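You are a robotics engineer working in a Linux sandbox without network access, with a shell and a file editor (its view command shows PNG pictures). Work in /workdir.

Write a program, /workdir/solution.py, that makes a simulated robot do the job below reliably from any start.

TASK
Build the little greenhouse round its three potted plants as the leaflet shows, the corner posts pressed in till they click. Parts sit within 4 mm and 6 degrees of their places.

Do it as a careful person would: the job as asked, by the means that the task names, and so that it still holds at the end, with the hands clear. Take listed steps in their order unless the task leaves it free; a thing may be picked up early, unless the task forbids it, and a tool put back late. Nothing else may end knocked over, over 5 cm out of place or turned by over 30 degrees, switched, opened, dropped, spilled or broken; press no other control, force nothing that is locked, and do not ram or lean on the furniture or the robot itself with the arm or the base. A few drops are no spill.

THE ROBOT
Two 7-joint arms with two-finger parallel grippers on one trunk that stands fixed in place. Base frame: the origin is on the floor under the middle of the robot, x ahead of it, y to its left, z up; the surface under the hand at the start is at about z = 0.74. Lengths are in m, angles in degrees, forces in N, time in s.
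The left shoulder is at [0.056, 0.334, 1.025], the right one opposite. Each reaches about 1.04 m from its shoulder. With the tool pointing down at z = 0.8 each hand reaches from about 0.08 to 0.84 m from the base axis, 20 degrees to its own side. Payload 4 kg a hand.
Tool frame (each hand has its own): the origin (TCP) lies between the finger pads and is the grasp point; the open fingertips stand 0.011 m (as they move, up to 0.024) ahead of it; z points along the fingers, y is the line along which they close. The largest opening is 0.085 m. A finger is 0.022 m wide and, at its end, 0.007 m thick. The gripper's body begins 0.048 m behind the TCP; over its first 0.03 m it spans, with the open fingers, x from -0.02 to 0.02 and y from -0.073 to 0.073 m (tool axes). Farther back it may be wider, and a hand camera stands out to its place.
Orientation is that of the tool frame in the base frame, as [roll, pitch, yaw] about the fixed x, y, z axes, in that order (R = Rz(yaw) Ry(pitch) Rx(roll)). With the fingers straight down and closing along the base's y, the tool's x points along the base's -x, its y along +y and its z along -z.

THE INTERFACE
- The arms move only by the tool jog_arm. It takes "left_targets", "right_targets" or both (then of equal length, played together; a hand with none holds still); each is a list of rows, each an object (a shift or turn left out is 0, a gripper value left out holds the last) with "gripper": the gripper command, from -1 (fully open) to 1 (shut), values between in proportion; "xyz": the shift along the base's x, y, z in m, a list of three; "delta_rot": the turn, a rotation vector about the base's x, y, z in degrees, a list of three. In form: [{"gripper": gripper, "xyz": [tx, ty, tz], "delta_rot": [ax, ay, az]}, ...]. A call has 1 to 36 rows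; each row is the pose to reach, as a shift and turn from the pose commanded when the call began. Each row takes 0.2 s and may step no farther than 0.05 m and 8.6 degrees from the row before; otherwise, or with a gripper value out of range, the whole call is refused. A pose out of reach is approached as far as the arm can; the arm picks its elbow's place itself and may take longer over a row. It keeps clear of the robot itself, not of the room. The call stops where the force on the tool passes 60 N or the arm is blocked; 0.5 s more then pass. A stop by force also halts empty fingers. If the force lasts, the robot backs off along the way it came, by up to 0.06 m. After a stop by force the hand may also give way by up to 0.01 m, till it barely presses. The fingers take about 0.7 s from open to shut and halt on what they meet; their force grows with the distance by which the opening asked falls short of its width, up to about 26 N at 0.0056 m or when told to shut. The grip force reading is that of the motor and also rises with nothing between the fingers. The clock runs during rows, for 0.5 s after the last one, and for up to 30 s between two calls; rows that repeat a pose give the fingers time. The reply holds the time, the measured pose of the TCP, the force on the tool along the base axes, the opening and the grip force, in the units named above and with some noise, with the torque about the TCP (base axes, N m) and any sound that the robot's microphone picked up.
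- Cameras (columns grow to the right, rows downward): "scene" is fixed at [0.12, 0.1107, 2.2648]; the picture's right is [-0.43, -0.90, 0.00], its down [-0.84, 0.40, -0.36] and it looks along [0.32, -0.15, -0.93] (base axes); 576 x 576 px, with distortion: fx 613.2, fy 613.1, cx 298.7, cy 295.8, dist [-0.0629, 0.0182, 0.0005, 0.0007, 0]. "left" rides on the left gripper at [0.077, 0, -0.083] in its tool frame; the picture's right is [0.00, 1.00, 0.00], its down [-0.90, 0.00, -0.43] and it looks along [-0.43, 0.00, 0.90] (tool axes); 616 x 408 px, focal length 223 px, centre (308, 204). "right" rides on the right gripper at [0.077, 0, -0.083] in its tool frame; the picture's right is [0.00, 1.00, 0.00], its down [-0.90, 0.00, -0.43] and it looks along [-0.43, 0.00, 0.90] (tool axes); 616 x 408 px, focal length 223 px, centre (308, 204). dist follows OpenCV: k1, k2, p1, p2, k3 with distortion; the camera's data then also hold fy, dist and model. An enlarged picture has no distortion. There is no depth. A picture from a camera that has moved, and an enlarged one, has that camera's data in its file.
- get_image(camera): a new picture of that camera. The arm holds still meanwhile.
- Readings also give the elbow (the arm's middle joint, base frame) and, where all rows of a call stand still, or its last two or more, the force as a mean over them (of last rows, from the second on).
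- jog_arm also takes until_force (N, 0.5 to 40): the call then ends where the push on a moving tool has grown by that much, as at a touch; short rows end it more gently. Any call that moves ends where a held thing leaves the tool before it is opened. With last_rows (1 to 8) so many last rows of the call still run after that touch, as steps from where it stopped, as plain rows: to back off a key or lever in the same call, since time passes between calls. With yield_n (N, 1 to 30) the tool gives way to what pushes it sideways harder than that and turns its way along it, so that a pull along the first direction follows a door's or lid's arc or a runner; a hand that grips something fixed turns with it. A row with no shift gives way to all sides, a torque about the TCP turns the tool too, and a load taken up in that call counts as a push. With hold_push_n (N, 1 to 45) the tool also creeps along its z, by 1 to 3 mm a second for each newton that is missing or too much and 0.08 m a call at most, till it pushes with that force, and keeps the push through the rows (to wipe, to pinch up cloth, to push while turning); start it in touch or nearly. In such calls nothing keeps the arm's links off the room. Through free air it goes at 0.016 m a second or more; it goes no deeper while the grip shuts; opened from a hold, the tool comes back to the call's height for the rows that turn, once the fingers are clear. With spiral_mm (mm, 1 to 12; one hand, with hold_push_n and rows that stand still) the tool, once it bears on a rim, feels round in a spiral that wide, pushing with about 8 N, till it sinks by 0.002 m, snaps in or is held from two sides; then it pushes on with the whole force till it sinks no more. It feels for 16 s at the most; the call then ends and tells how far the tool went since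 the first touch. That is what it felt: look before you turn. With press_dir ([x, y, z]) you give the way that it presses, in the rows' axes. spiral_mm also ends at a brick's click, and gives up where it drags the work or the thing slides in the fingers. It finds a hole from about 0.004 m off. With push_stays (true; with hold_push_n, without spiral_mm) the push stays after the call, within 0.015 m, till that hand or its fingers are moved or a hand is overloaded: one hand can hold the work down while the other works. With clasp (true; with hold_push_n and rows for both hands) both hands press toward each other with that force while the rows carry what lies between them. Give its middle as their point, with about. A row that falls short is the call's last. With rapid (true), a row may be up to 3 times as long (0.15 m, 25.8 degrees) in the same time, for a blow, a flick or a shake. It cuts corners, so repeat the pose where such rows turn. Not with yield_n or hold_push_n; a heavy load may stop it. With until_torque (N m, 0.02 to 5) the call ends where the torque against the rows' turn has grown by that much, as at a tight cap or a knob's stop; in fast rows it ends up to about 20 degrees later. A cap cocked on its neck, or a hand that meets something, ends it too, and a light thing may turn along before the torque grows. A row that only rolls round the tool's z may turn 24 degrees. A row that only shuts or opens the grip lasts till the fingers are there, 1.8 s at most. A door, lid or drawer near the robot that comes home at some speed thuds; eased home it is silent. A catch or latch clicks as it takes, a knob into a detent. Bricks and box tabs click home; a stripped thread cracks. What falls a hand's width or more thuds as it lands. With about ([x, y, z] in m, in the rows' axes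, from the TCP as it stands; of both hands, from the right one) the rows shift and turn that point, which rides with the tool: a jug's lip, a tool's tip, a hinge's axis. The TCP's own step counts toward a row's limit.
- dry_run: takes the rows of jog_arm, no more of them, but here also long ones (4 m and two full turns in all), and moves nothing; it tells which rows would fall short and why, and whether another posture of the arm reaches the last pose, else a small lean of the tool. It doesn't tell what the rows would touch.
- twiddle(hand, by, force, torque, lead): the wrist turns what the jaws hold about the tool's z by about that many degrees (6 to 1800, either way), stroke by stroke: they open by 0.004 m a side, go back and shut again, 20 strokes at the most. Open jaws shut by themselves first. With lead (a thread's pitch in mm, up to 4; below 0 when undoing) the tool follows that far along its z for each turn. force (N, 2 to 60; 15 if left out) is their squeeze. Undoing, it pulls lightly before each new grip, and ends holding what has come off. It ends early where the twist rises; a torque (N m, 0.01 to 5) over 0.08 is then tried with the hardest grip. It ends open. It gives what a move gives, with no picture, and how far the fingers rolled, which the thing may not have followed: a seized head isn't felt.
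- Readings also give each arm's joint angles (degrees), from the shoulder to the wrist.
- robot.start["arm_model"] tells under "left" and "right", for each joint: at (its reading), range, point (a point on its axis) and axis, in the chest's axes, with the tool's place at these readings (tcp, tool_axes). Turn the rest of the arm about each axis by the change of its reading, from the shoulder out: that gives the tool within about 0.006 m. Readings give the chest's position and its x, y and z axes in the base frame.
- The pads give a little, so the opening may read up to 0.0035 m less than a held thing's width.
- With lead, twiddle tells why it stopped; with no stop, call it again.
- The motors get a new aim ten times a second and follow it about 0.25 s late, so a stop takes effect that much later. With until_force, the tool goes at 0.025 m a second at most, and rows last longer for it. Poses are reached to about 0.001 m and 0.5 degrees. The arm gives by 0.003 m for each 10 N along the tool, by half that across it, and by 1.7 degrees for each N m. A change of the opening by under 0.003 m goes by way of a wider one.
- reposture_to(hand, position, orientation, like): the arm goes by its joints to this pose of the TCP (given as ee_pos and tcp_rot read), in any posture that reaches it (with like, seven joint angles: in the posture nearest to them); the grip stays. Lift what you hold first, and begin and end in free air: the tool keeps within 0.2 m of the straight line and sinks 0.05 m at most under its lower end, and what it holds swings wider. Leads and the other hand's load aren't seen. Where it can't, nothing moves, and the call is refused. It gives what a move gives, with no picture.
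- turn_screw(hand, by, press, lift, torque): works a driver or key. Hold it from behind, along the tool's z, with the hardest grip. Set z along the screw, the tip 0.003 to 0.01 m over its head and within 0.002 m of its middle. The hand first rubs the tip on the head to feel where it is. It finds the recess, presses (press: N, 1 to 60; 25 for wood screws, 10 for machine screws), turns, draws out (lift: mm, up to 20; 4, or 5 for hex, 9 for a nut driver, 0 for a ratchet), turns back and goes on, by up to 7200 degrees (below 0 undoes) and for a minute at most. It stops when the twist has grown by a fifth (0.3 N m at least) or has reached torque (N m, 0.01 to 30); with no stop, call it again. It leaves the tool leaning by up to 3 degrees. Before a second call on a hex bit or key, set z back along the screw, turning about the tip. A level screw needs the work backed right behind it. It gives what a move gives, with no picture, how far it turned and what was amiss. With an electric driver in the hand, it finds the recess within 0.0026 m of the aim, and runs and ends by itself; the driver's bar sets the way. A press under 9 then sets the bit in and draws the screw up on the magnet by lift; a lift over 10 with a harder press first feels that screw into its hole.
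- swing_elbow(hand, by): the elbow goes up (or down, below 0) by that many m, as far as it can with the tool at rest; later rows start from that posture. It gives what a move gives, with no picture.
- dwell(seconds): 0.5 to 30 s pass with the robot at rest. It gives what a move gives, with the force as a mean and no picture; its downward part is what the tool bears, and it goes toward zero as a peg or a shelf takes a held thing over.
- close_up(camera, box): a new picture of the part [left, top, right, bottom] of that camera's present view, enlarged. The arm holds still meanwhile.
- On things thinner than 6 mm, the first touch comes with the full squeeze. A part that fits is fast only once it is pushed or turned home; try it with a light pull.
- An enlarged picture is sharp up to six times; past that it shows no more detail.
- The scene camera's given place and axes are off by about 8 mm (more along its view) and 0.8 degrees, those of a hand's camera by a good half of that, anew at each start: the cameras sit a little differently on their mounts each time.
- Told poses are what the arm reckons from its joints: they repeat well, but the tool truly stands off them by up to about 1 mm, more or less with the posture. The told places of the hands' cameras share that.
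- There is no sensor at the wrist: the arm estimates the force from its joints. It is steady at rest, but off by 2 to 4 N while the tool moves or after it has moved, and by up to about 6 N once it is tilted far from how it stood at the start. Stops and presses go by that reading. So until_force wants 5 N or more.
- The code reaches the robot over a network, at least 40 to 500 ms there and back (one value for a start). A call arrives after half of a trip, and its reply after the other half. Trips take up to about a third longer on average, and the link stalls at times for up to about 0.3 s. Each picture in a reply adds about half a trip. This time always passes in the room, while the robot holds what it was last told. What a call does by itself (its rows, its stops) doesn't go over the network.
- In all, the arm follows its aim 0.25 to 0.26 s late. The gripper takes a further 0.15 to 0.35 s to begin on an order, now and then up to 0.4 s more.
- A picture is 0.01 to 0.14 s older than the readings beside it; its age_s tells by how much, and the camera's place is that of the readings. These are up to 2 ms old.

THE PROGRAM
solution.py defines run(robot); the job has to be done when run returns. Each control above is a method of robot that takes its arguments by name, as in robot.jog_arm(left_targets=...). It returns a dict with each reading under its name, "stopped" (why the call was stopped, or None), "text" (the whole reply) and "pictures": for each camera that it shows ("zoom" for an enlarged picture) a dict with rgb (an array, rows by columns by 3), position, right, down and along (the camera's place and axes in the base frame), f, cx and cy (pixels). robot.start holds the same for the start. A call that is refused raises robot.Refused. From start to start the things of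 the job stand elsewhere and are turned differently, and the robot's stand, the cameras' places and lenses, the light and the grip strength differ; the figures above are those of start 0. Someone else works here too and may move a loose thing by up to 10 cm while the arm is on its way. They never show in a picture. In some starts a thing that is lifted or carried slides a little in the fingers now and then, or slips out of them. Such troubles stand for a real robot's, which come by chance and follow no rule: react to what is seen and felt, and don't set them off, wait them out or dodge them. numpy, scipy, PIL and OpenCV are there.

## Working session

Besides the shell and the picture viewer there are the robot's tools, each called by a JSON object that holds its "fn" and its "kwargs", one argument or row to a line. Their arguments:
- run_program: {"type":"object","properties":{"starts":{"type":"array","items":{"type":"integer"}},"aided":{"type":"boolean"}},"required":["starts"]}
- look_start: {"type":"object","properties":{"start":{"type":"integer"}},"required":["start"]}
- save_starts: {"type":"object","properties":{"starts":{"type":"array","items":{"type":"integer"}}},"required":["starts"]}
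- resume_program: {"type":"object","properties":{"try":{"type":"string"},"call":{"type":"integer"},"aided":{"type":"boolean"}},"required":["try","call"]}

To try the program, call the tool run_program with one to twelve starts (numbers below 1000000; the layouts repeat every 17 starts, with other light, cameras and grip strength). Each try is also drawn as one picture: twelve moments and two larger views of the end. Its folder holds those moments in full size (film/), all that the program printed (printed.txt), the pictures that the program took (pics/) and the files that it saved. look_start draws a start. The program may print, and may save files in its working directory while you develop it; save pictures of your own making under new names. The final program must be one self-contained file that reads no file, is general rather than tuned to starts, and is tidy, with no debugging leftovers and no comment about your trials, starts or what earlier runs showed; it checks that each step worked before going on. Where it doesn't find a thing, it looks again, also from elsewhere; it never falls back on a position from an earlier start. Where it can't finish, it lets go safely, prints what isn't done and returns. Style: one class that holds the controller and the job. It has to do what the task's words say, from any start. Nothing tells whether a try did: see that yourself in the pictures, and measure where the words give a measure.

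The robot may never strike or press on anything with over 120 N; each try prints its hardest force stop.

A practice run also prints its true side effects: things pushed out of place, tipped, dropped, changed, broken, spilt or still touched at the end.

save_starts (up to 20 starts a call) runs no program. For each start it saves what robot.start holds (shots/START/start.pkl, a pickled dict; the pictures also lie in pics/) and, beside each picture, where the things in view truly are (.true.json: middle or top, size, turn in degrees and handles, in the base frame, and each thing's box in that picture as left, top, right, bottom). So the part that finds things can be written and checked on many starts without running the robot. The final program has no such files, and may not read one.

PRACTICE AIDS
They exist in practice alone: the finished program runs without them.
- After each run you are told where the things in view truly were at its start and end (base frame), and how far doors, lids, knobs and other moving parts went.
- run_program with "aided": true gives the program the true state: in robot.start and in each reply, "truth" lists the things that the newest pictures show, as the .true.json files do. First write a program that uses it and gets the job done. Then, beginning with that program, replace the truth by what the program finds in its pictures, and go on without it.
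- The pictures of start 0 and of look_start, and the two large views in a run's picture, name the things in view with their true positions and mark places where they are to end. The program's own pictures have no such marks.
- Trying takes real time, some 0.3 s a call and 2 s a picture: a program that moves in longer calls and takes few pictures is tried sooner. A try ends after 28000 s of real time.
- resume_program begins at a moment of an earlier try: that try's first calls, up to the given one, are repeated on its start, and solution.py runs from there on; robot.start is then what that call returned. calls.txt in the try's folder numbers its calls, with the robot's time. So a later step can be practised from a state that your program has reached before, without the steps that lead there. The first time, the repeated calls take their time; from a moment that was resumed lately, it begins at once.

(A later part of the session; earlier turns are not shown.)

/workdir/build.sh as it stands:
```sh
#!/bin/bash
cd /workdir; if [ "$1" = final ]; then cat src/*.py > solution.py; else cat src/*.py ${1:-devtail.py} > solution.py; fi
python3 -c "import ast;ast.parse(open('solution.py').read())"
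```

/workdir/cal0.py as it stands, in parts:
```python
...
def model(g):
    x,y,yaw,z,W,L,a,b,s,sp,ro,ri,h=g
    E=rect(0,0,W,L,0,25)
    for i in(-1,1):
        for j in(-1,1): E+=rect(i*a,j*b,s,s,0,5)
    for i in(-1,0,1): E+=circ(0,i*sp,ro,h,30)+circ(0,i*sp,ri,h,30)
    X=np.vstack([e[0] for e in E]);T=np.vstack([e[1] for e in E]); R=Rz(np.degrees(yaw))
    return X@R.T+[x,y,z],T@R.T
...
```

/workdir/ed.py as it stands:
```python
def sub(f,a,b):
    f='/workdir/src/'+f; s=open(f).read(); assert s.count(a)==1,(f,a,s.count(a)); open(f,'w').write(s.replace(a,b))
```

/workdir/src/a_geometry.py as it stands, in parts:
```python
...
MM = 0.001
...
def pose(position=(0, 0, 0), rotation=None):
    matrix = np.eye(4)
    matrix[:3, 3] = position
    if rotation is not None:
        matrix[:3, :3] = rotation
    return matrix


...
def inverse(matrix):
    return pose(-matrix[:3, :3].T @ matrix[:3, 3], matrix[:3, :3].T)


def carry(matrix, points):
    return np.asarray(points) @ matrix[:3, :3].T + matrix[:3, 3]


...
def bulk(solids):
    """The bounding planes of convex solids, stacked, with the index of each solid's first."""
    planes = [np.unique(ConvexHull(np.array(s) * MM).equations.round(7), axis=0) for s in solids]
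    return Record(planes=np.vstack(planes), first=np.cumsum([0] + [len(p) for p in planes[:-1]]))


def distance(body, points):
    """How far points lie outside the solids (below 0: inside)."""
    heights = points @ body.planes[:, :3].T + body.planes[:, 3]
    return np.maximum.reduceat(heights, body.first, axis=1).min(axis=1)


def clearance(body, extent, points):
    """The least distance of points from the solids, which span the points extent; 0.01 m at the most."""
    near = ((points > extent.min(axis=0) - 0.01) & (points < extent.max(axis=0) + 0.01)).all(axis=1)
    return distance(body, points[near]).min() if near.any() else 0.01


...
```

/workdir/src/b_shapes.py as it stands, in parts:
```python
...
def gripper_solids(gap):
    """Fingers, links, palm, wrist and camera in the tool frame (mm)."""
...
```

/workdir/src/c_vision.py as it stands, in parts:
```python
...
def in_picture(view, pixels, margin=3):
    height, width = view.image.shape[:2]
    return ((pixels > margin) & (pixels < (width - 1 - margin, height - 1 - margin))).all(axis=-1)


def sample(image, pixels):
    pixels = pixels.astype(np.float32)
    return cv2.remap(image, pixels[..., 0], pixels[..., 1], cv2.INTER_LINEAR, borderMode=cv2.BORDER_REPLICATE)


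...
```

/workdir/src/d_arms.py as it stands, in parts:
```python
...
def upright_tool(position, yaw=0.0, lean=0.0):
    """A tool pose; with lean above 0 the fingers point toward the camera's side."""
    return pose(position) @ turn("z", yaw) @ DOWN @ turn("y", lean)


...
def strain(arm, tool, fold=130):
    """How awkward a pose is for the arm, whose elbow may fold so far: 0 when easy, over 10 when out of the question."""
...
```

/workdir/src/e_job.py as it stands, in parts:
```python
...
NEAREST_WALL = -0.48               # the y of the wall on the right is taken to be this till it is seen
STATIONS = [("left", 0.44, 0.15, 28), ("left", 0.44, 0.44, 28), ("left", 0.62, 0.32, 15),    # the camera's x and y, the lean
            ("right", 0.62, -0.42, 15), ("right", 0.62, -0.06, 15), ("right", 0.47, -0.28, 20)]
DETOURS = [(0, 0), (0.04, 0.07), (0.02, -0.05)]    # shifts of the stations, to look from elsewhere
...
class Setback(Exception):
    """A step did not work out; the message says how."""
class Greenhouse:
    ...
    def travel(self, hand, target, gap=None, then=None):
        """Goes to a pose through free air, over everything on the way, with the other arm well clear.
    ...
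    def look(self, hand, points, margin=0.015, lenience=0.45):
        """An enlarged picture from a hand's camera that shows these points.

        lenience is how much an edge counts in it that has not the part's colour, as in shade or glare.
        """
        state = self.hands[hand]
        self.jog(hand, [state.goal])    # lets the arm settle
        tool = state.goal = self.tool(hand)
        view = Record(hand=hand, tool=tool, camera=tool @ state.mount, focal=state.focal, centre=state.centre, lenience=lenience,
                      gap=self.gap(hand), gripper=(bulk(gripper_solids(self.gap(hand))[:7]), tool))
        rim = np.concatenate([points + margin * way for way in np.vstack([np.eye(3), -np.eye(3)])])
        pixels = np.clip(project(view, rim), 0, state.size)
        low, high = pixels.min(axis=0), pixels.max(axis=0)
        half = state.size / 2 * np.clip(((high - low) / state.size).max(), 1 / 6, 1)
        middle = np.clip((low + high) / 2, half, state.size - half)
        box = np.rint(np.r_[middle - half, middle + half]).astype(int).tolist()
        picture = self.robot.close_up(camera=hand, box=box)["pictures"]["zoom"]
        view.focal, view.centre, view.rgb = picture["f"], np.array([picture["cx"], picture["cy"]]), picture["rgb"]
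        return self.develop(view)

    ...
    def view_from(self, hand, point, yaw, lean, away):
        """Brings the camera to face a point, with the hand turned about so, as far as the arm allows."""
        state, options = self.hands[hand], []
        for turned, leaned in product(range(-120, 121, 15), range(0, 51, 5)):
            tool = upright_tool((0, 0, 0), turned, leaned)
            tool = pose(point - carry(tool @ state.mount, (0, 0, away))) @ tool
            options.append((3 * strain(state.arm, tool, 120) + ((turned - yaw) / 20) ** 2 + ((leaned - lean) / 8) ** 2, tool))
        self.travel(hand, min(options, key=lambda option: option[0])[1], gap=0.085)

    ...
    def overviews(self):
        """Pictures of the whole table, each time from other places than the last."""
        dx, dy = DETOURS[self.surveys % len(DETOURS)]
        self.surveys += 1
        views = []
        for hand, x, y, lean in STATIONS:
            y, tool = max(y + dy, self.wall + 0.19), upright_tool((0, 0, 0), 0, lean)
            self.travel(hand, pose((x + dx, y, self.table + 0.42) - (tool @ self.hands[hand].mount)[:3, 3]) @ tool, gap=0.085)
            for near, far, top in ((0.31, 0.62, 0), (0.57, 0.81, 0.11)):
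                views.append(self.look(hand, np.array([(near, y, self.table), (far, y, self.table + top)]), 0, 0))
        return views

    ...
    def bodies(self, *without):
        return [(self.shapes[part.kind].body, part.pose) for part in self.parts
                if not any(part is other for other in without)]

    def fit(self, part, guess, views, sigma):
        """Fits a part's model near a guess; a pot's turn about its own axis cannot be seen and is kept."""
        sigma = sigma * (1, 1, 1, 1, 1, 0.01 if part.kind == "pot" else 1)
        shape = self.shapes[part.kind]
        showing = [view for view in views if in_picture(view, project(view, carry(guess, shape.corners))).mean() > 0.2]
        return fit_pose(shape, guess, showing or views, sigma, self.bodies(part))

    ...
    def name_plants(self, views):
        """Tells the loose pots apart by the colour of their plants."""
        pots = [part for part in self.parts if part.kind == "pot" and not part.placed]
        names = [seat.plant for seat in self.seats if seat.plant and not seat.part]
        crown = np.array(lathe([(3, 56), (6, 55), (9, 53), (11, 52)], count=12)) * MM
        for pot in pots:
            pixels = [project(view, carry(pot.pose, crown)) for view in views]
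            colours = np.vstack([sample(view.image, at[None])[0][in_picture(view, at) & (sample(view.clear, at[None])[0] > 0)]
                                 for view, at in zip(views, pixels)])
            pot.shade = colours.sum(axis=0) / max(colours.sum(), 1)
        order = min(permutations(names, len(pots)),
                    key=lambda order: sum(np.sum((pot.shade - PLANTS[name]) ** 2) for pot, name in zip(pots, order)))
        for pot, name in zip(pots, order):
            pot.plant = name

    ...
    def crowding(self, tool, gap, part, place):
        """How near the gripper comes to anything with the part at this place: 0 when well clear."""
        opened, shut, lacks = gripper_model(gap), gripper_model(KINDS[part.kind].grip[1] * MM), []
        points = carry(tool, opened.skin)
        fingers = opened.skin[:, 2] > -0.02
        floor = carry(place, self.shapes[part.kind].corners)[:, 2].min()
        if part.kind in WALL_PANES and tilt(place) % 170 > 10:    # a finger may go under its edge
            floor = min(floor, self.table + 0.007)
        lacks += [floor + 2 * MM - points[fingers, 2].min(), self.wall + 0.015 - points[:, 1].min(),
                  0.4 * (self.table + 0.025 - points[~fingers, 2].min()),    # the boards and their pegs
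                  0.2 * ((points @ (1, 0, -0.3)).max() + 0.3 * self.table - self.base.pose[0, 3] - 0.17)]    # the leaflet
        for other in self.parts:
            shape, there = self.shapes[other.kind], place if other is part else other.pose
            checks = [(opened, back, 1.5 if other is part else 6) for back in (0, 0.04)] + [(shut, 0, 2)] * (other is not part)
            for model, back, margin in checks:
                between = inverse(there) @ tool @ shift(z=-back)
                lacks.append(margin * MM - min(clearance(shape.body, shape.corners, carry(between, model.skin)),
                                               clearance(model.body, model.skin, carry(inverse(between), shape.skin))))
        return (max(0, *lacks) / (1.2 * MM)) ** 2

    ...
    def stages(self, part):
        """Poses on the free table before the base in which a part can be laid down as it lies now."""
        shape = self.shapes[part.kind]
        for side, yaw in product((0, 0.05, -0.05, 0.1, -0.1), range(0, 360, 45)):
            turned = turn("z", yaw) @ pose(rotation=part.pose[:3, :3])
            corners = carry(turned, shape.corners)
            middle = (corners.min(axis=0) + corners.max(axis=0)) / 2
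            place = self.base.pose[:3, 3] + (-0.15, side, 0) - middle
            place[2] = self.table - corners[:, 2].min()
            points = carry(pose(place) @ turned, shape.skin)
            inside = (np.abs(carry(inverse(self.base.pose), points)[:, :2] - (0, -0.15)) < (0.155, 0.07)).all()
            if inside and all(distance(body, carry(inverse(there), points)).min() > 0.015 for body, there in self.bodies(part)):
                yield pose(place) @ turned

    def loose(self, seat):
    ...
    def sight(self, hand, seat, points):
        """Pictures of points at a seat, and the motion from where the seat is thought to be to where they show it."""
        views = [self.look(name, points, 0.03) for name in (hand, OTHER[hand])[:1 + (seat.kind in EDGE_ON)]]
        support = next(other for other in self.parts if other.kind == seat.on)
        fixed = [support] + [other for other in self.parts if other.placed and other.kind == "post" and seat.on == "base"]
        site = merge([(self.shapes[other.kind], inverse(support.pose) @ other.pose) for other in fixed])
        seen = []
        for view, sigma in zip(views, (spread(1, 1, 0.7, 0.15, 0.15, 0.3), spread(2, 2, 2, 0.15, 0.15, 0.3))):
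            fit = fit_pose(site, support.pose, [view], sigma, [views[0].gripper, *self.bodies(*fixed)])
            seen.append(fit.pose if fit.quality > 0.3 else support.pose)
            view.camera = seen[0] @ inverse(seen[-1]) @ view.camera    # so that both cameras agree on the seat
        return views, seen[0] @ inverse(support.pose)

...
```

```bash
cd /workdir && python3 - <<'E'
from ed import sub
sub('e_job.py','''            seen.append(fit.pose if fit.quality > 0.3 else support.pose)
''','''            if fit.quality < 0.25 and not seen:
                raise Setback("its seat could not be seen")
            seen.append(fit.pose if fit.quality > 0.3 else support.pose)
''')
sub('e_job.py','''        view = Record(hand=hand, tool=tool, camera=tool @ state.mount, focal=state.focal, centre=state.centre, lenience=lenience,
                      gap=self.gap(hand), gripper=(bulk(gripper_solids(self.gap(hand))[:7]), tool))
''','''        view = Record(hand=hand, tool=tool, camera=tool @ state.mount, focal=state.focal, centre=state.centre,
                      lenience=lenience, gap=self.gap(hand), gripper=(bulk(gripper_solids(self.gap(hand))[:7]), tool))
''')
sub('e_job.py','''            options.append((3 * strain(state.arm, tool, 120) + ((turned - yaw) / 20) ** 2 + ((leaned - lean) / 8) ** 2, tool))
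''','''            cost = 3 * strain(state.arm, tool, 120) + ((turned - yaw) / 20) ** 2 + ((leaned - lean) / 8) ** 2
            options.append((cost, tool))
''')
sub('e_job.py','''            y, tool = max(y + dy, self.wall + 0.19), upright_tool((0, 0, 0), 0, lean)
            self.travel(hand, pose((x + dx, y, self.table + 0.42) - (tool @ self.hands[hand].mount)[:3, 3]) @ tool, gap=0.085)
''','''            y, tool = max(y + dy, self.wall + 0.19), upright_tool((0, 0, 0), 0, lean)
            camera = (tool @ self.hands[hand].mount)[:3, 3]
            self.travel(hand, pose((x + dx, y, self.table + 0.42) - camera) @ tool, gap=0.085)
''')
sub('e_job.py','''            colours = np.vstack([sample(view.image, at[None])[0][in_picture(view, at) & (sample(view.clear, at[None])[0] > 0)]
                                 for view, at in zip(views, pixels)])
''','''            shown = [in_picture(view, at) & (sample(view.clear, at[None])[0] > 0) for view, at in zip(views, pixels)]
            colours = np.vstack([sample(view.image, at[None])[0][good] for view, at, good in zip(views, pixels, shown)])
''')
sub('e_job.py','''                lacks.append(margin * MM - min(clearance(shape.body, shape.corners, carry(between, model.skin)),
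                                               clearance(model.body, model.skin, carry(inverse(between), shape.skin))))
''','''                room = min(clearance(shape.body, shape.corners, carry(between, model.skin)),
                           clearance(model.body, model.skin, carry(inverse(between), shape.skin)))
                lacks.append(margin * MM - room)
''')
sub('e_job.py','''            if inside and all(distance(body, carry(inverse(there), points)).min() > 0.015 for body, there in self.bodies(part)):
''','''            if inside and all(distance(body, carry(inverse(there), points)).min() > 0.015
                              for body, there in self.bodies(part)):
''')
E
rm -rf bak/src024; cp -r src bak/src024; ./build.sh restail.py; awk 'length>124{print FILENAME": "FNR": "length}' src/*.py
```

```text
src/e_job.py: 6: 125
src/e_job.py: 451: 127
```

{"fn": "resume_program", "kwargs": {
  "try": "022_start305",
  "call": 473,
  "aided": true
}}

```text
start 305: the program ran to its end; ended at 872 s after 72 calls; force stops 0; side effects: none; picture: runs/030_start305/film.png
truly, at the start (base frame, m): potted ruby houseleek middle [0.539, -0.323, 0.782], turned -170.0 degrees; potted white ghost plant middle [0.509, 0.076, 0.774], turned 127.0 degrees; potted golden sedum middle [0.493, 0.0, 0.774], turned -98.0 degrees; long wall pane middle [0.679, 0.38, 0.795], turned -90.0 degrees; long wall pane middle [0.729, 0.38, 0.795], turned -90.0 degrees; short wall pane middle [0.629, 0.45, 0.795], turned -90.0 degrees; short wall pane middle [0.629, 0.31, 0.795], turned -90.0 degrees; roof frame middle [0.773, -0.233, 0.771], turned -94.0 degrees; roof pane middle [0.565, 0.38, 0.766], turned -90.0 degrees; roof pane middle [0.61, -0.205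, 0.766], turned -90.0 degrees; ridge cap middle [0.502, 0.38, 0.765], turned -90.0 degrees; corner post middle [0.783, 0.47, 0.809], turned -90.0 degrees; corner post middle [0.783, 0.41, 0.809], turned -90.0 degrees; corner post middle [0.783, 0.35, 0.809], turned -90.0 degrees; corner post middle [0.783, 0.29, 0.809], turned -90.0 degrees; greenhouse roof board middle [0.645, -0.205, 0.748], turned -90.0 degrees
truly, at the end (base frame, m): potted ruby houseleek middle [0.675, 0.145, 0.795], turned -79.0 degrees; potted white ghost plant middle [0.676, 0.085, 0.796], turned 37.0 degrees; potted golden sedum middle [0.675, 0.025, 0.796], turned -158.0 degrees; long wall pane middle [0.73, 0.084, 0.808], turned -90.0 degrees; long wall pane middle [0.621, 0.085, 0.808], turned 90.0 degrees; short wall pane middle [0.676, -0.015, 0.808], turned 0.0 degrees; short wall pane middle [0.676, 0.185, 0.808], turned 180.0 degrees; roof frame middle [0.675, 0.085, 0.879], turned -90.0 degrees; roof pane middle [0.713, 0.087, 0.887], turned -90.0 degrees; roof pane middle [0.637, 0.085, 0.887], turned -90.0 degrees; ridge cap middle [0.675, 0.085, 0.904], turned -90.0 degrees; corner post middle [0.73, -0.015, 0.806], turned -90.0 degrees; corner post middle [0.62, 0.185, 0.806], turned -90.0 degrees; corner post middle [0.73, 0.185, 0.806], turned -89.0 degrees; corner post middle [0.62, -0.015, 0.806], turned -90.0 degrees; greenhouse roof board middle [0.645, -0.205, 0.748], turned -90.0 degrees
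The greenhouse is built.
```

```bash
cd /workdir && sed -n '6p;451p' src/e_job.py && python3 - <<'E'
from ed import sub
sub('e_job.py','''STATIONS = [("left", 0.44, 0.15, 28), ("left", 0.44, 0.44, 28), ("left", 0.62, 0.32, 15),    # the camera's x and y, the lean
''','''# From where the table is looked over: the hand, its camera's x and y, its lean.
STATIONS = [("left", 0.44, 0.15, 28), ("left", 0.44, 0.44, 28), ("left", 0.62, 0.32, 15),
''')
sub('e_job.py','''        lacks += [floor + 2 * MM - points[fingers, 2].min(), self.wall''','''        lacks += [floor + 2 * MM - points[fingers, 2].min(), self.wall''')
E
awk 'length>124{print FILENAME": "FNR": "$0}' src/*.py
```

```text
STATIONS = [("left", 0.44, 0.15, 28), ("left", 0.44, 0.44, 28), ("left", 0.62, 0.32, 15),    # the camera's x and y, the lean
            checks = [(opened, back, 1.5 if other is part else 6) for back in (0, 0.04)] + [(shut, 0, 2)] * (other is not part)
src/e_job.py: 452:             checks = [(opened, back, 1.5 if other is part else 6) for back in (0, 0.04)] + [(shut, 0, 2)] * (other is not part)
```

```bash
cd /workdir && python3 - <<'E'
from ed import sub
sub('e_job.py','''            checks = [(opened, back, 1.5 if other is part else 6) for back in (0, 0.04)] + [(shut, 0, 2)] * (other is not part)
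            for model, back, margin in checks:
''','''            checks = [(opened, back, 1.5 if other is part else 6) for back in (0, 0.04)]
            for model, back, margin in checks + [(shut, 0, 2)] * (other is not part):
''')
E
rm -rf bak/src031; cp -r src bak/src031; ./build.sh final; cp solution.py bak/solution031.py; wc -l solution.py; grep -n "open(\|pickle\|truth" solution.py
```

```text
1556 solution.py
```

{"fn": "run_program", "kwargs": {
  "starts": [333,334,335,338,339,323,324,325,326,327,328,329]
}}

```text
start 333: the program ran to its end; ended at 861 s after 490 calls; force stops 0; side effects: none; picture: runs/031_start333/film.png
truly, at the start (base frame, m): potted ruby houseleek middle [0.485, -0.389, 0.762], turned 167.0 degrees; potted white ghost plant middle [0.759, -0.013, 0.774], turned -166.0 degrees; potted golden sedum middle [0.659, -0.141, 0.783], turned -75.0 degrees; long wall pane middle [0.629, 0.38, 0.795], turned -90.0 degrees; long wall pane middle [0.679, 0.38, 0.795], turned -90.0 degrees; short wall pane middle [0.579, 0.45, 0.795], turned -90.0 degrees; short wall pane middle [0.579, 0.31, 0.795], turned -90.0 degrees; roof frame middle [0.752, -0.281, 0.771], turned -162.0 degrees; roof pane middle [0.515, 0.38, 0.766], turned -90.0 degrees; roof pane middle [0.499, -0.19, 0.758], turned -88.0 degrees; ridge cap middle [0.422, 0.253, 0.751], turned -77.0 degrees; corner post middle [0.733, 0.47, 0.809], turned -90.0 degrees; corner post middle [0.733, 0.41, 0.809], turned -90.0 degrees; corner post middle [0.733, 0.35, 0.809], turned -90.0 degrees; corner post middle [0.733, 0.29, 0.809], turned -90.0 degrees; greenhouse pane board middle [0.595, 0.38, 0.755], turned -90.0 degrees
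truly, at the end (base frame, m): potted ruby houseleek middle [0.625, 0.145, 0.795], turned -147.0 degrees; potted white ghost plant middle [0.625, 0.086, 0.796], turned -106.0 degrees; potted golden sedum middle [0.625, 0.026, 0.796], turned -15.0 degrees; long wall pane middle [0.68, 0.084, 0.808], turned 90.0 degrees; long wall pane middle [0.57, 0.084, 0.808], turned -90.0 degrees; short wall pane middle [0.625, -0.015, 0.808], turned 180.0 degrees; short wall pane middle [0.625, 0.184, 0.808], turned 180.0 degrees; roof frame middle [0.625, 0.085, 0.879], turned -90.0 degrees; roof pane middle [0.587, 0.085, 0.887], turned -90.0 degrees; roof pane middle [0.663, 0.085, 0.887], turned -90.0 degrees; ridge cap middle [0.625, 0.085, 0.904], turned 90.0 degrees; corner post middle [0.68, -0.015, 0.806], turned -90.0 degrees; corner post middle [0.57, -0.015, 0.806], turned -90.0 degrees; corner post middle [0.57, 0.185, 0.806], turned -89.0 degrees; corner post middle [0.68, 0.185, 0.806], turned -90.0 degrees; greenhouse roof board middle [0.622, -0.204, 0.748], turned -89.0 degrees
The greenhouse is built.

start 334: the program ran to its end; ended at 911 s after 544 calls; force stops 0; side effects: none; picture: runs/031_start334/film.png
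truly, at the start (base frame, m): potted ruby houseleek middle [0.431, -0.379, 0.762], turned -4.0 degrees; potted white ghost plant middle [0.429, 0.024, 0.774], turned -146.0 degrees; potted golden sedum middle [0.385, -0.234, 0.783], turned 43.0 degrees; long wall pane middle [0.579, 0.38, 0.795], turned -90.0 degrees; long wall pane middle [0.629, 0.38, 0.795], turned -90.0 degrees; short wall pane middle [0.529, 0.45, 0.795], turned -90.0 degrees; short wall pane middle [0.529, 0.31, 0.795], turned -90.0 degrees; roof frame middle [0.626, -0.263, 0.771], turned 97.0 degrees; roof pane middle [0.465, 0.38, 0.766], turned -90.0 degrees; roof pane middle [0.51, -0.205, 0.766], turned -90.0 degrees; ridge cap middle [0.402, 0.38, 0.765], turned -90.0 degrees; corner post middle [0.683, 0.47, 0.809], turned -90.0 degrees; corner post middle [0.683, 0.41, 0.809], turned -90.0 degrees; corner post middle [0.683, 0.35, 0.809], turned -90.0 degrees; corner post middle [0.683, 0.29, 0.809], turned -90.0 degrees; greenhouse pane board middle [0.545, 0.38, 0.755], turned -90.0 degrees
truly, at the end (base frame, m): potted ruby houseleek middle [0.575, 0.144, 0.795], turned 102.0 degrees; potted white ghost plant middle [0.575, 0.085, 0.796], turned 154.0 degrees; potted golden sedum middle [0.575, 0.025, 0.796], turned 41.0 degrees; long wall pane middle [0.52, 0.085, 0.808], turned -90.0 degrees; long wall pane middle [0.63, 0.085, 0.808], turned -90.0 degrees; short wall pane middle [0.576, 0.185, 0.808], turned 0.0 degrees; short wall pane middle [0.575, -0.015, 0.808], turned 1.0 degrees; roof frame middle [0.575, 0.084, 0.879], turned -90.0 degrees; roof pane middle [0.537, 0.084, 0.887], turned -90.0 degrees; roof pane middle [0.613, 0.085, 0.887], turned -90.0 degrees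; ridge cap middle [0.575, 0.084, 0.904], turned -90.0 degrees; corner post middle [0.52, -0.015, 0.806], turned -90.0 degrees; corner post middle [0.52, 0.185, 0.806], turned -90.0 degrees; corner post middle [0.63, -0.015, 0.806], turned -90.0 degrees; corner post middle [0.63, 0.185, 0.806], turned -90.0 degrees; greenhouse roof board middle [0.545, -0.205, 0.748], turned -90.0 degrees
roof frame: it slipped out of the fingers
The greenhouse is built.

start 335: the program ran to its end; ended at 929 s after 525 calls; force stops 0; side effects: none; picture: runs/031_start335/film.png
truly, at the start (base frame, m): potted ruby houseleek middle [0.46, -0.173, 0.773], turned 148.0 degrees; potted white ghost plant middle [0.52, -0.302, 0.783], turned 54.0 degrees; potted golden sedum middle [0.576, -0.489, 0.762], turned 173.0 degrees; long wall pane middle [0.679, 0.28, 0.795], turned -90.0 degrees; long wall pane middle [0.729, 0.28, 0.795], turned -90.0 degrees; short wall pane middle [0.629, 0.35, 0.795], turned -90.0 degrees; short wall pane middle [0.629, 0.21, 0.795], turned -90.0 degrees; roof frame middle [0.747, -0.362, 0.771], turned 98.0 degrees; roof pane middle [0.565, 0.28, 0.766], turned -90.0 degrees; roof pane middle [0.61, -0.305, 0.766], turned -90.0 degrees; ridge cap middle [0.464, 0.348, 0.754], turned -88.0 degrees; corner post middle [0.783, 0.37, 0.809], turned -90.0 degrees; corner post middle [0.783, 0.31, 0.809], turned -90.0 degrees; corner post middle [0.783, 0.25, 0.809], turned -90.0 degrees; corner post middle [0.783, 0.19, 0.809], turned -90.0 degrees; slate base middle [0.675, -0.015, 0.756], turned -90.0 degrees
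truly, at the end (base frame, m): potted ruby houseleek middle [0.675, 0.046, 0.795], turned 146.0 degrees; potted white ghost plant middle [0.675, -0.015, 0.796], turned 144.0 degrees; potted golden sedum middle [0.675, -0.076, 0.796], turned -19.0 degrees; long wall pane middle [0.731, -0.016, 0.808], turned -90.0 degrees; long wall pane middle [0.621, -0.016, 0.808], turned -90.0 degrees; short wall pane middle [0.676, -0.116, 0.808], turned 0.0 degrees; short wall pane middle [0.675, 0.085, 0.808], turned 0.0 degrees; roof frame middle [0.675, -0.015, 0.879], turned -90.0 degrees; roof pane middle [0.713, -0.016, 0.887], turned -90.0 degrees; roof pane middle [0.637, -0.014, 0.887], turned -90.0 degrees; ridge cap middle [0.675, -0.014, 0.904], turned -90.0 degrees; corner post middle [0.73, 0.085, 0.806], turned -90.0 degrees; corner post middle [0.62, -0.115, 0.806], turned -90.0 degrees; corner post middle [0.62, 0.085, 0.806], turned -90.0 degrees; corner post middle [0.73, -0.115, 0.806], turned -90.0 degrees; greenhouse roof board middle [0.645, -0.305, 0.748], turned -90.0 degrees
right wall pane: it slipped out of the fingers
The greenhouse is built.

start 338: the program ran to its end; ended at 758 s after 459 calls; force stops 0; side effects: none; picture: runs/031_start338/film.png
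truly, at the start (base frame, m): potted ruby houseleek middle [0.524, -0.389, 0.773], turned 114.0 degrees; potted white ghost plant middle [0.464, 0.127, 0.774], turned 85.0 degrees; potted golden sedum middle [0.541, -0.289, 0.783], turned -114.0 degrees; long wall pane middle [0.679, 0.38, 0.795], turned -90.0 degrees; long wall pane middle [0.729, 0.38, 0.795], turned -90.0 degrees; short wall pane middle [0.629, 0.45, 0.795], turned -90.0 degrees; short wall pane middle [0.629, 0.31, 0.795], turned -90.0 degrees; roof frame middle [0.735, -0.205, 0.771], turned -90.0 degrees; roof pane middle [0.565, 0.38, 0.766], turned -90.0 degrees; roof pane middle [0.619, -0.278, 0.766], turned 93.0 degrees; ridge cap middle [0.502, 0.38, 0.765], turned -90.0 degrees; corner post middle [0.783, 0.47, 0.809], turned -90.0 degrees; corner post middle [0.783, 0.41, 0.809], turned -90.0 degrees; corner post middle [0.783, 0.35, 0.809], turned -90.0 degrees; corner post middle [0.783, 0.29, 0.809], turned -90.0 degrees; greenhouse roof board middle [0.645, -0.205, 0.748], turned -90.0 degrees
truly, at the end (base frame, m): potted ruby houseleek middle [0.675, 0.145, 0.795], turned -156.0 degrees; potted white ghost plant middle [0.675, 0.085, 0.796], turned -4.0 degrees; potted golden sedum middle [0.675, 0.024, 0.796], turned -24.0 degrees; long wall pane middle [0.73, 0.084, 0.808], turned 90.0 degrees; long wall pane middle [0.62, 0.085, 0.808], turned 90.0 degrees; short wall pane middle [0.675, -0.014, 0.808], turned 0.0 degrees; short wall pane middle [0.675, 0.185, 0.808], turned 0.0 degrees; roof frame middle [0.675, 0.085, 0.879], turned -90.0 degrees; roof pane middle [0.713, 0.086, 0.887], turned -90.0 degrees; roof pane middle [0.637, 0.086, 0.887], turned 90.0 degrees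; ridge cap middle [0.675, 0.085, 0.904], turned 90.0 degrees; corner post middle [0.62, -0.015, 0.806], turned -90.0 degrees; corner post middle [0.73, -0.015, 0.806], turned -90.0 degrees; corner post middle [0.62, 0.185, 0.806], turned -90.0 degrees; corner post middle [0.73, 0.185, 0.806], turned -90.0 degrees; greenhouse roof board middle [0.645, -0.205, 0.748], turned -90.0 degrees
The greenhouse is built.

start 339: the program ran to its end; ended at 1028 s after 577 calls; force stops 0; side effects: none; picture: runs/031_start339/film.png
truly, at the start (base frame, m): potted ruby houseleek middle [0.539, -0.323, 0.782], turned -170.0 degrees; potted white ghost plant middle [0.509, 0.076, 0.774], turned 127.0 degrees; potted golden sedum middle [0.493, 0.0, 0.774], turned -98.0 degrees; long wall pane middle [0.679, 0.38, 0.795], turned -90.0 degrees; long wall pane middle [0.729, 0.38, 0.795], turned -90.0 degrees; short wall pane middle [0.629, 0.45, 0.795], turned -90.0 degrees; short wall pane middle [0.629, 0.31, 0.795], turned -90.0 degrees; roof frame middle [0.773, -0.233, 0.771], turned -94.0 degrees; roof pane middle [0.565, 0.38, 0.766], turned -90.0 degrees; roof pane middle [0.61, -0.205, 0.766], turned -90.0 degrees; ridge cap middle [0.502, 0.38, 0.765], turned -90.0 degrees; corner post middle [0.783, 0.47, 0.809], turned -90.0 degrees; corner post middle [0.783, 0.41, 0.809], turned -90.0 degrees; corner post middle [0.783, 0.35, 0.809], turned -90.0 degrees; corner post middle [0.783, 0.29, 0.809], turned -90.0 degrees; greenhouse pane board middle [0.645, 0.38, 0.755], turned -90.0 degrees
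truly, at the end (base frame, m): potted ruby houseleek middle [0.675, 0.145, 0.795], turned -80.0 degrees; potted white ghost plant middle [0.675, 0.085, 0.796], turned 66.0 degrees; potted golden sedum middle [0.675, 0.024, 0.796], turned -161.0 degrees; long wall pane middle [0.686, 0.38, 0.795], turned -90.0 degrees; long wall pane middle [0.736, 0.38, 0.795], turned -90.0 degrees; short wall pane middle [0.676, -0.015, 0.808], turned 180.0 degrees; short wall pane middle [0.635, 0.311, 0.772], turned -92.0 degrees; roof frame middle [0.773, -0.233, 0.771], turned -94.0 degrees; roof pane middle [0.568, 0.379, 0.766], turned -90.0 degrees; roof pane middle [0.61, -0.205, 0.766], turned -90.0 degrees; ridge cap middle [0.505, 0.379, 0.765], turned -90.0 degrees; corner post middle [0.62, -0.015, 0.806], turned -90.0 degrees; corner post middle [0.62, 0.185, 0.806], turned -89.0 degrees; corner post middle [0.73, 0.185, 0.806], turned -89.0 degrees; corner post middle [0.73, -0.015, 0.806], turned -90.0 degrees; greenhouse roof board middle [0.645, -0.205, 0.748], turned -90.0 degrees
potted white ghost plant: it is not where it was expected
left wall pane: it slipped out of the fingers
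left wall pane: it did not come up cleanly in the fingers
left wall pane: no hand can take it to its place
left wall pane: no hand can take it to its place
left wall pane: no hand can take it to its place
left wall pane: no hand can take it to its place
Not done: left wall pane, far wall pane, near wall pane, roof frame, far roof pane, near roof pane, ridge cap

start 323: the program ran to its end; ended at 1089 s after 635 calls; force stops 0; side effects: none; picture: runs/031_start323/film.png
truly, at the start (base frame, m): potted ruby houseleek middle [0.561, -0.459, 0.773], turned -71.0 degrees; potted white ghost plant middle [0.486, -0.224, 0.783], turned -126.0 degrees; potted golden sedum middle [0.528, -0.099, 0.774], turned -64.0 degrees; long wall pane middle [0.673, 0.286, 0.795], turned -90.0 degrees; long wall pane middle [0.723, 0.286, 0.795], turned -90.0 degrees; short wall pane middle [0.622, 0.356, 0.795], turned -90.0 degrees; short wall pane middle [0.623, 0.216, 0.795], turned -90.0 degrees; roof frame middle [0.779, -0.366, 0.771], turned -38.0 degrees; roof pane middle [0.552, 0.322, 0.766], turned -85.0 degrees; roof pane middle [0.61, -0.305, 0.766], turned -90.0 degrees; ridge cap middle [0.49, 0.053, 0.754], turned -88.0 degrees; corner post middle [0.777, 0.376, 0.809], turned -90.0 degrees; corner post middle [0.777, 0.316, 0.809], turned -90.0 degrees; corner post middle [0.777, 0.256, 0.809], turned -90.0 degrees; corner post middle [0.777, 0.196, 0.809], turned -90.0 degrees; greenhouse roof board middle [0.645, -0.305, 0.748], turned -90.0 degrees
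truly, at the end (base frame, m): potted ruby houseleek middle [0.675, 0.046, 0.795], turned -101.0 degrees; potted white ghost plant middle [0.675, -0.015, 0.796], turned -36.0 degrees; potted golden sedum middle [0.675, -0.075, 0.796], turned -124.0 degrees; long wall pane middle [0.73, -0.016, 0.808], turned -90.0 degrees; long wall pane middle [0.62, -0.016, 0.808], turned -90.0 degrees; short wall pane middle [0.676, -0.116, 0.808], turned 180.0 degrees; short wall pane middle [0.676, 0.084, 0.808], turned 0.0 degrees; roof frame middle [0.675, -0.015, 0.879], turned 90.0 degrees; roof pane middle [0.713, -0.014, 0.887], turned -90.0 degrees; roof pane middle [0.637, -0.015, 0.887], turned -90.0 degrees; ridge cap middle [0.542, 0.06, 0.755], turned -75.0 degrees; corner post middle [0.62, 0.085, 0.806], turned -90.0 degrees; corner post middle [0.73, 0.085, 0.806], turned -90.0 degrees; corner post middle [0.62, -0.115, 0.806], turned -90.0 degrees; corner post middle [0.73, -0.115, 0.806], turned -90.0 degrees; greenhouse roof board middle [0.645, -0.305, 0.748], turned -90.0 degrees
ridge cap: it is not where it was expected
ridge cap: no hand can take it to its place
ridge cap: no hand can take it to its place
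ridge cap: no hand can take it to its place
ridge cap: no hand can take it to its place
ridge cap: no hand can take it to its place
Not done: ridge cap

start 324: the program ran to its end; ended at 894 s after 494 calls; force stops 0; side effects: none; picture: runs/031_start324/film.png
truly, at the start (base frame, m): potted ruby houseleek middle [0.475, -0.277, 0.782], turned -129.0 degrees; potted white ghost plant middle [0.46, -0.128, 0.762], turned -142.0 degrees; potted golden sedum middle [0.53, -0.454, 0.774], turned -144.0 degrees; long wall pane middle [0.629, 0.28, 0.795], turned -90.0 degrees; long wall pane middle [0.679, 0.28, 0.795], turned -90.0 degrees; short wall pane middle [0.579, 0.35, 0.795], turned -90.0 degrees; short wall pane middle [0.579, 0.21, 0.795], turned -90.0 degrees; roof frame middle [0.694, -0.282, 0.771], turned 93.0 degrees; roof pane middle [0.515, 0.28, 0.766], turned -90.0 degrees; roof pane middle [0.448, -0.466, 0.756], turned 87.0 degrees; ridge cap middle [0.452, 0.28, 0.765], turned -90.0 degrees; corner post middle [0.733, 0.37, 0.809], turned -90.0 degrees; corner post middle [0.733, 0.31, 0.809], turned -90.0 degrees; corner post middle [0.733, 0.25, 0.809], turned -90.0 degrees; corner post middle [0.733, 0.19, 0.809], turned -90.0 degrees; greenhouse pane board middle [0.595, 0.28, 0.755], turned -90.0 degrees
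truly, at the end (base frame, m): potted ruby houseleek middle [0.624, 0.045, 0.795], turned -70.0 degrees; potted white ghost plant middle [0.626, -0.016, 0.796], turned -100.0 degrees; potted golden sedum middle [0.625, -0.074, 0.796], turned 127.0 degrees; long wall pane middle [0.68, -0.016, 0.808], turned -90.0 degrees; long wall pane middle [0.57, -0.016, 0.808], turned -90.0 degrees; short wall pane middle [0.625, -0.116, 0.808], turned 180.0 degrees; short wall pane middle [0.626, 0.085, 0.808], turned 0.0 degrees; roof frame middle [0.625, -0.015, 0.879], turned -90.0 degrees; roof pane middle [0.587, -0.015, 0.887], turned -90.0 degrees; roof pane middle [0.663, -0.015, 0.887], turned -90.0 degrees; ridge cap middle [0.625, -0.015, 0.904], turned -90.0 degrees; corner post middle [0.57, 0.085, 0.806], turned -90.0 degrees; corner post middle [0.57, -0.115, 0.806], turned -90.0 degrees; corner post middle [0.68, 0.085, 0.806], turned -90.0 degrees; corner post middle [0.68, -0.115, 0.806], turned -90.0 degrees; greenhouse roof board middle [0.595, -0.305, 0.748], turned -90.0 degrees
roof frame: the fingers met something on their way to it
The greenhouse is built.

start 325: the program ran to its end; ended at 856 s after 455 calls; force stops 0; side effects: none; picture: runs/031_start325/film.png
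truly, at the start (base frame, m): potted ruby houseleek middle [0.362, -0.147, 0.773], turned 16.0 degrees; potted white ghost plant middle [0.446, -0.096, 0.774], turned 68.0 degrees; potted golden sedum middle [0.382, -0.3, 0.783], turned 3.0 degrees; long wall pane middle [0.576, 0.294, 0.795], turned -93.0 degrees; long wall pane middle [0.626, 0.292, 0.795], turned -93.0 degrees; short wall pane middle [0.53, 0.367, 0.795], turned -93.0 degrees; short wall pane middle [0.523, 0.227, 0.795], turned -93.0 degrees; roof frame middle [0.686, -0.388, 0.77], turned -79.0 degrees; roof pane middle [0.45, 0.337, 0.764], turned 86.0 degrees; roof pane middle [0.51, -0.305, 0.766], turned -90.0 degrees; ridge cap middle [0.349, 0.127, 0.754], turned -90.0 degrees; corner post middle [0.685, 0.379, 0.809], turned -93.0 degrees; corner post middle [0.682, 0.319, 0.809], turned -93.0 degrees; corner post middle [0.679, 0.259, 0.809], turned -93.0 degrees; corner post middle [0.676, 0.199, 0.809], turned -93.0 degrees; slate base middle [0.575, -0.015, 0.756], turned -90.0 degrees
truly, at the end (base frame, m): potted ruby houseleek middle [0.575, 0.045, 0.795], turned 16.0 degrees; potted white ghost plant middle [0.575, -0.015, 0.796], turned 128.0 degrees; potted golden sedum middle [0.574, -0.075, 0.796], turned 154.0 degrees; long wall pane middle [0.63, -0.016, 0.808], turned 90.0 degrees; long wall pane middle [0.52, -0.015, 0.808], turned -90.0 degrees; short wall pane middle [0.575, 0.085, 0.808], turned 180.0 degrees; short wall pane middle [0.575, -0.115, 0.808], turned 180.0 degrees; roof frame middle [0.574, -0.015, 0.879], turned 90.0 degrees; roof pane middle [0.612, -0.014, 0.887], turned 90.0 degrees; roof pane middle [0.536, -0.015, 0.887], turned -90.0 degrees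; ridge cap middle [0.574, -0.015, 0.904], turned -90.0 degrees; corner post middle [0.52, -0.115, 0.806], turned -90.0 degrees; corner post middle [0.63, 0.085, 0.806], turned -90.0 degrees; corner post middle [0.63, -0.115, 0.806], turned -90.0 degrees; corner post middle [0.52, 0.085, 0.806], turned -90.0 degrees; greenhouse roof board middle [0.545, -0.305, 0.748], turned -90.0 degrees
The greenhouse is built.

start 326: the program ran to its end; ended at 763 s after 459 calls; force stops 0; side effects: none; picture: runs/031_start326/film.png
truly, at the start (base frame, m): potted ruby houseleek middle [0.525, -0.358, 0.773], turned -78.0 degrees; potted white ghost plant middle [0.48, 0.029, 0.774], turned -93.0 degrees; potted golden sedum middle [0.443, -0.183, 0.783], turned 104.0 degrees; long wall pane middle [0.629, 0.38, 0.795], turned -90.0 degrees; long wall pane middle [0.679, 0.38, 0.795], turned -90.0 degrees; short wall pane middle [0.579, 0.45, 0.795], turned -90.0 degrees; short wall pane middle [0.579, 0.31, 0.795], turned -90.0 degrees; roof frame middle [0.734, -0.276, 0.771], turned 169.0 degrees; roof pane middle [0.515, 0.38, 0.766], turned -90.0 degrees; roof pane middle [0.56, -0.205, 0.766], turned -90.0 degrees; ridge cap middle [0.451, 0.312, 0.765], turned -98.0 degrees; corner post middle [0.733, 0.47, 0.809], turned -90.0 degrees; corner post middle [0.733, 0.41, 0.809], turned -90.0 degrees; corner post middle [0.733, 0.35, 0.809], turned -90.0 degrees; corner post middle [0.733, 0.29, 0.809], turned -90.0 degrees; greenhouse roof board middle [0.595, -0.205, 0.748], turned -90.0 degrees
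truly, at the end (base frame, m): potted ruby houseleek middle [0.625, 0.145, 0.795], turned -18.0 degrees; potted white ghost plant middle [0.625, 0.085, 0.796], turned -33.0 degrees; potted golden sedum middle [0.625, 0.025, 0.796], turned -166.0 degrees; long wall pane middle [0.57, 0.084, 0.808], turned -90.0 degrees; long wall pane middle [0.68, 0.084, 0.808], turned 90.0 degrees; short wall pane middle [0.624, -0.016, 0.808], turned -180.0 degrees; short wall pane middle [0.624, 0.185, 0.808], turned 1.0 degrees; roof frame middle [0.625, 0.085, 0.879], turned -90.0 degrees; roof pane middle [0.663, 0.084, 0.887], turned -90.0 degrees; roof pane middle [0.587, 0.084, 0.887], turned -90.0 degrees; ridge cap middle [0.625, 0.084, 0.904], turned 90.0 degrees; corner post middle [0.68, -0.015, 0.806], turned -90.0 degrees; corner post middle [0.57, 0.185, 0.806], turned -90.0 degrees; corner post middle [0.68, 0.185, 0.806], turned -90.0 degrees; corner post middle [0.57, -0.015, 0.806], turned -90.0 degrees; greenhouse roof board middle [0.595, -0.205, 0.748], turned -90.0 degrees
The greenhouse is built.

start 327: the program ran to its end; ended at 899 s after 455 calls; force stops 0; side effects: none; picture: runs/031_start327/film.png
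truly, at the start (base frame, m): potted ruby houseleek middle [0.443, -0.279, 0.782], turned 128.0 degrees; potted white ghost plant middle [0.474, 0.0, 0.774], turned 48.0 degrees; potted golden sedum middle [0.474, -0.094, 0.774], turned 6.0 degrees; long wall pane middle [0.629, 0.28, 0.795], turned -90.0 degrees; long wall pane middle [0.679, 0.28, 0.795], turned -90.0 degrees; short wall pane middle [0.579, 0.35, 0.795], turned -90.0 degrees; short wall pane middle [0.579, 0.21, 0.795], turned -90.0 degrees; roof frame middle [0.672, -0.366, 0.771], turned 85.0 degrees; roof pane middle [0.515, 0.28, 0.766], turned -90.0 degrees; roof pane middle [0.56, -0.305, 0.766], turned -90.0 degrees; ridge cap middle [0.452, 0.28, 0.765], turned -90.0 degrees; corner post middle [0.733, 0.37, 0.809], turned -90.0 degrees; corner post middle [0.733, 0.31, 0.809], turned -90.0 degrees; corner post middle [0.733, 0.25, 0.809], turned -90.0 degrees; corner post middle [0.733, 0.19, 0.809], turned -90.0 degrees; greenhouse roof board middle [0.595, -0.305, 0.748], turned -90.0 degrees
truly, at the end (base frame, m): potted ruby houseleek middle [0.626, 0.045, 0.795], turned -172.0 degrees; potted white ghost plant middle [0.625, -0.015, 0.796], turned 108.0 degrees; potted golden sedum middle [0.624, -0.075, 0.796], turned -54.0 degrees; long wall pane middle [0.57, -0.015, 0.808], turned 90.0 degrees; long wall pane middle [0.681, -0.016, 0.808], turned -90.0 degrees; short wall pane middle [0.626, -0.115, 0.808], turned 180.0 degrees; short wall pane middle [0.625, 0.085, 0.808], turned -180.0 degrees; roof frame middle [0.624, -0.016, 0.879], turned 90.0 degrees; roof pane middle [0.662, -0.017, 0.887], turned -90.0 degrees; roof pane middle [0.586, -0.016, 0.887], turned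 -90.0 degrees; ridge cap middle [0.624, -0.016, 0.904], turned -90.0 degrees; corner post middle [0.57, 0.085, 0.806], turned -90.0 degrees; corner post middle [0.68, 0.085, 0.806], turned -90.0 degrees; corner post middle [0.57, -0.115, 0.806], turned -90.0 degrees; corner post middle [0.68, -0.115, 0.806], turned -90.0 degrees; greenhouse roof board middle [0.595, -0.305, 0.748], turned -90.0 degrees
The greenhouse is built.

start 328: the program ran to its end; ended at 808 s after 456 calls; force stops 0; side effects: none; picture: runs/031_start328/film.png
truly, at the start (base frame, m): potted ruby houseleek middle [0.395, -0.315, 0.782], turned 17.0 degrees; potted white ghost plant middle [0.707, 0.084, 0.774], turned -55.0 degrees; potted golden sedum middle [0.416, 0.095, 0.774], turned -33.0 degrees; long wall pane middle [0.579, 0.38, 0.795], turned -90.0 degrees; long wall pane middle [0.629, 0.38, 0.795], turned -90.0 degrees; short wall pane middle [0.529, 0.45, 0.795], turned -90.0 degrees; short wall pane middle [0.529, 0.31, 0.795], turned -90.0 degrees; roof frame middle [0.635, -0.205, 0.771], turned -90.0 degrees; roof pane middle [0.465, 0.38, 0.766], turned -90.0 degrees; roof pane middle [0.514, -0.348, 0.759], turned 97.0 degrees; ridge cap middle [0.402, 0.38, 0.765], turned -90.0 degrees; corner post middle [0.683, 0.47, 0.809], turned -90.0 degrees; corner post middle [0.683, 0.41, 0.809], turned -90.0 degrees; corner post middle [0.683, 0.35, 0.809], turned -90.0 degrees; corner post middle [0.683, 0.29, 0.809], turned -90.0 degrees; greenhouse roof board middle [0.545, -0.205, 0.748], turned -90.0 degrees
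truly, at the end (base frame, m): potted ruby houseleek middle [0.575, 0.144, 0.795], turned 107.0 degrees; potted white ghost plant middle [0.574, 0.085, 0.796], turned -54.0 degrees; potted golden sedum middle [0.575, 0.025, 0.796], turned -93.0 degrees; long wall pane middle [0.63, 0.084, 0.808], turned -90.0 degrees; long wall pane middle [0.52, 0.083, 0.808], turned 90.0 degrees; short wall pane middle [0.575, -0.016, 0.808], turned 0.0 degrees; short wall pane middle [0.575, 0.185, 0.808], turned 0.0 degrees; roof frame middle [0.574, 0.085, 0.879], turned 90.0 degrees; roof pane middle [0.536, 0.084, 0.887], turned -90.0 degrees; roof pane middle [0.613, 0.086, 0.887], turned -90.0 degrees; ridge cap middle [0.574, 0.084, 0.904], turned -90.0 degrees; corner post middle [0.63, 0.185, 0.806], turned -90.0 degrees; corner post middle [0.63, -0.015, 0.806], turned -89.0 degrees; corner post middle [0.52, -0.015, 0.806], turned -90.0 degrees; corner post middle [0.52, 0.185, 0.806], turned -89.0 degrees; greenhouse roof board middle [0.545, -0.205, 0.748], turned -90.0 degrees
The greenhouse is built.

start 329: the program ran to its end; ended at 756 s after 460 calls; force stops 0; side effects: none; picture: runs/031_start329/film.png
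truly, at the start (base frame, m): potted ruby houseleek middle [0.445, -0.296, 0.782], turned -118.0 degrees; potted white ghost plant middle [0.457, 0.005, 0.774], turned 49.0 degrees; potted golden sedum middle [0.473, 0.135, 0.774], turned -119.0 degrees; long wall pane middle [0.628, 0.389, 0.795], turned -92.0 degrees; long wall pane middle [0.678, 0.387, 0.795], turned -92.0 degrees; short wall pane middle [0.58, 0.461, 0.795], turned -92.0 degrees; short wall pane middle [0.575, 0.321, 0.795], turned -92.0 degrees; roof frame middle [0.734, -0.283, 0.771], turned 159.0 degrees; roof pane middle [0.514, 0.393, 0.766], turned -92.0 degrees; roof pane middle [0.56, -0.205, 0.766], turned -90.0 degrees; ridge cap middle [0.451, 0.395, 0.765], turned -92.0 degrees; corner post middle [0.735, 0.475, 0.809], turned -92.0 degrees; corner post middle [0.733, 0.415, 0.809], turned -92.0 degrees; corner post middle [0.73, 0.355, 0.809], turned -92.0 degrees; corner post middle [0.728, 0.295, 0.809], turned -92.0 degrees; greenhouse roof board middle [0.595, -0.205, 0.748], turned -90.0 degrees
truly, at the end (base frame, m): potted ruby houseleek middle [0.625, 0.144, 0.795], turned -58.0 degrees; potted white ghost plant middle [0.625, 0.085, 0.796], turned -10.0 degrees; potted golden sedum middle [0.625, 0.025, 0.796], turned -59.0 degrees; long wall pane middle [0.68, 0.084, 0.808], turned 90.0 degrees; long wall pane middle [0.569, 0.085, 0.808], turned 90.0 degrees; short wall pane middle [0.626, -0.015, 0.808], turned 180.0 degrees; short wall pane middle [0.626, 0.185, 0.808], turned 180.0 degrees; roof frame middle [0.625, 0.085, 0.879], turned -90.0 degrees; roof pane middle [0.664, 0.084, 0.887], turned -90.0 degrees; roof pane middle [0.587, 0.085, 0.887],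 turned -90.0 degrees; ridge cap middle [0.626, 0.085, 0.904], turned 90.0 degrees; corner post middle [0.68, -0.015, 0.806], turned -90.0 degrees; corner post middle [0.68, 0.185, 0.806], turned -90.0 degrees; corner post middle [0.57, 0.185, 0.806], turned -90.0 degrees; corner post middle [0.57, -0.015, 0.806], turned -90.0 degrees; greenhouse roof board middle [0.595, -0.205, 0.748], turned -90.0 degrees
The greenhouse is built.
```

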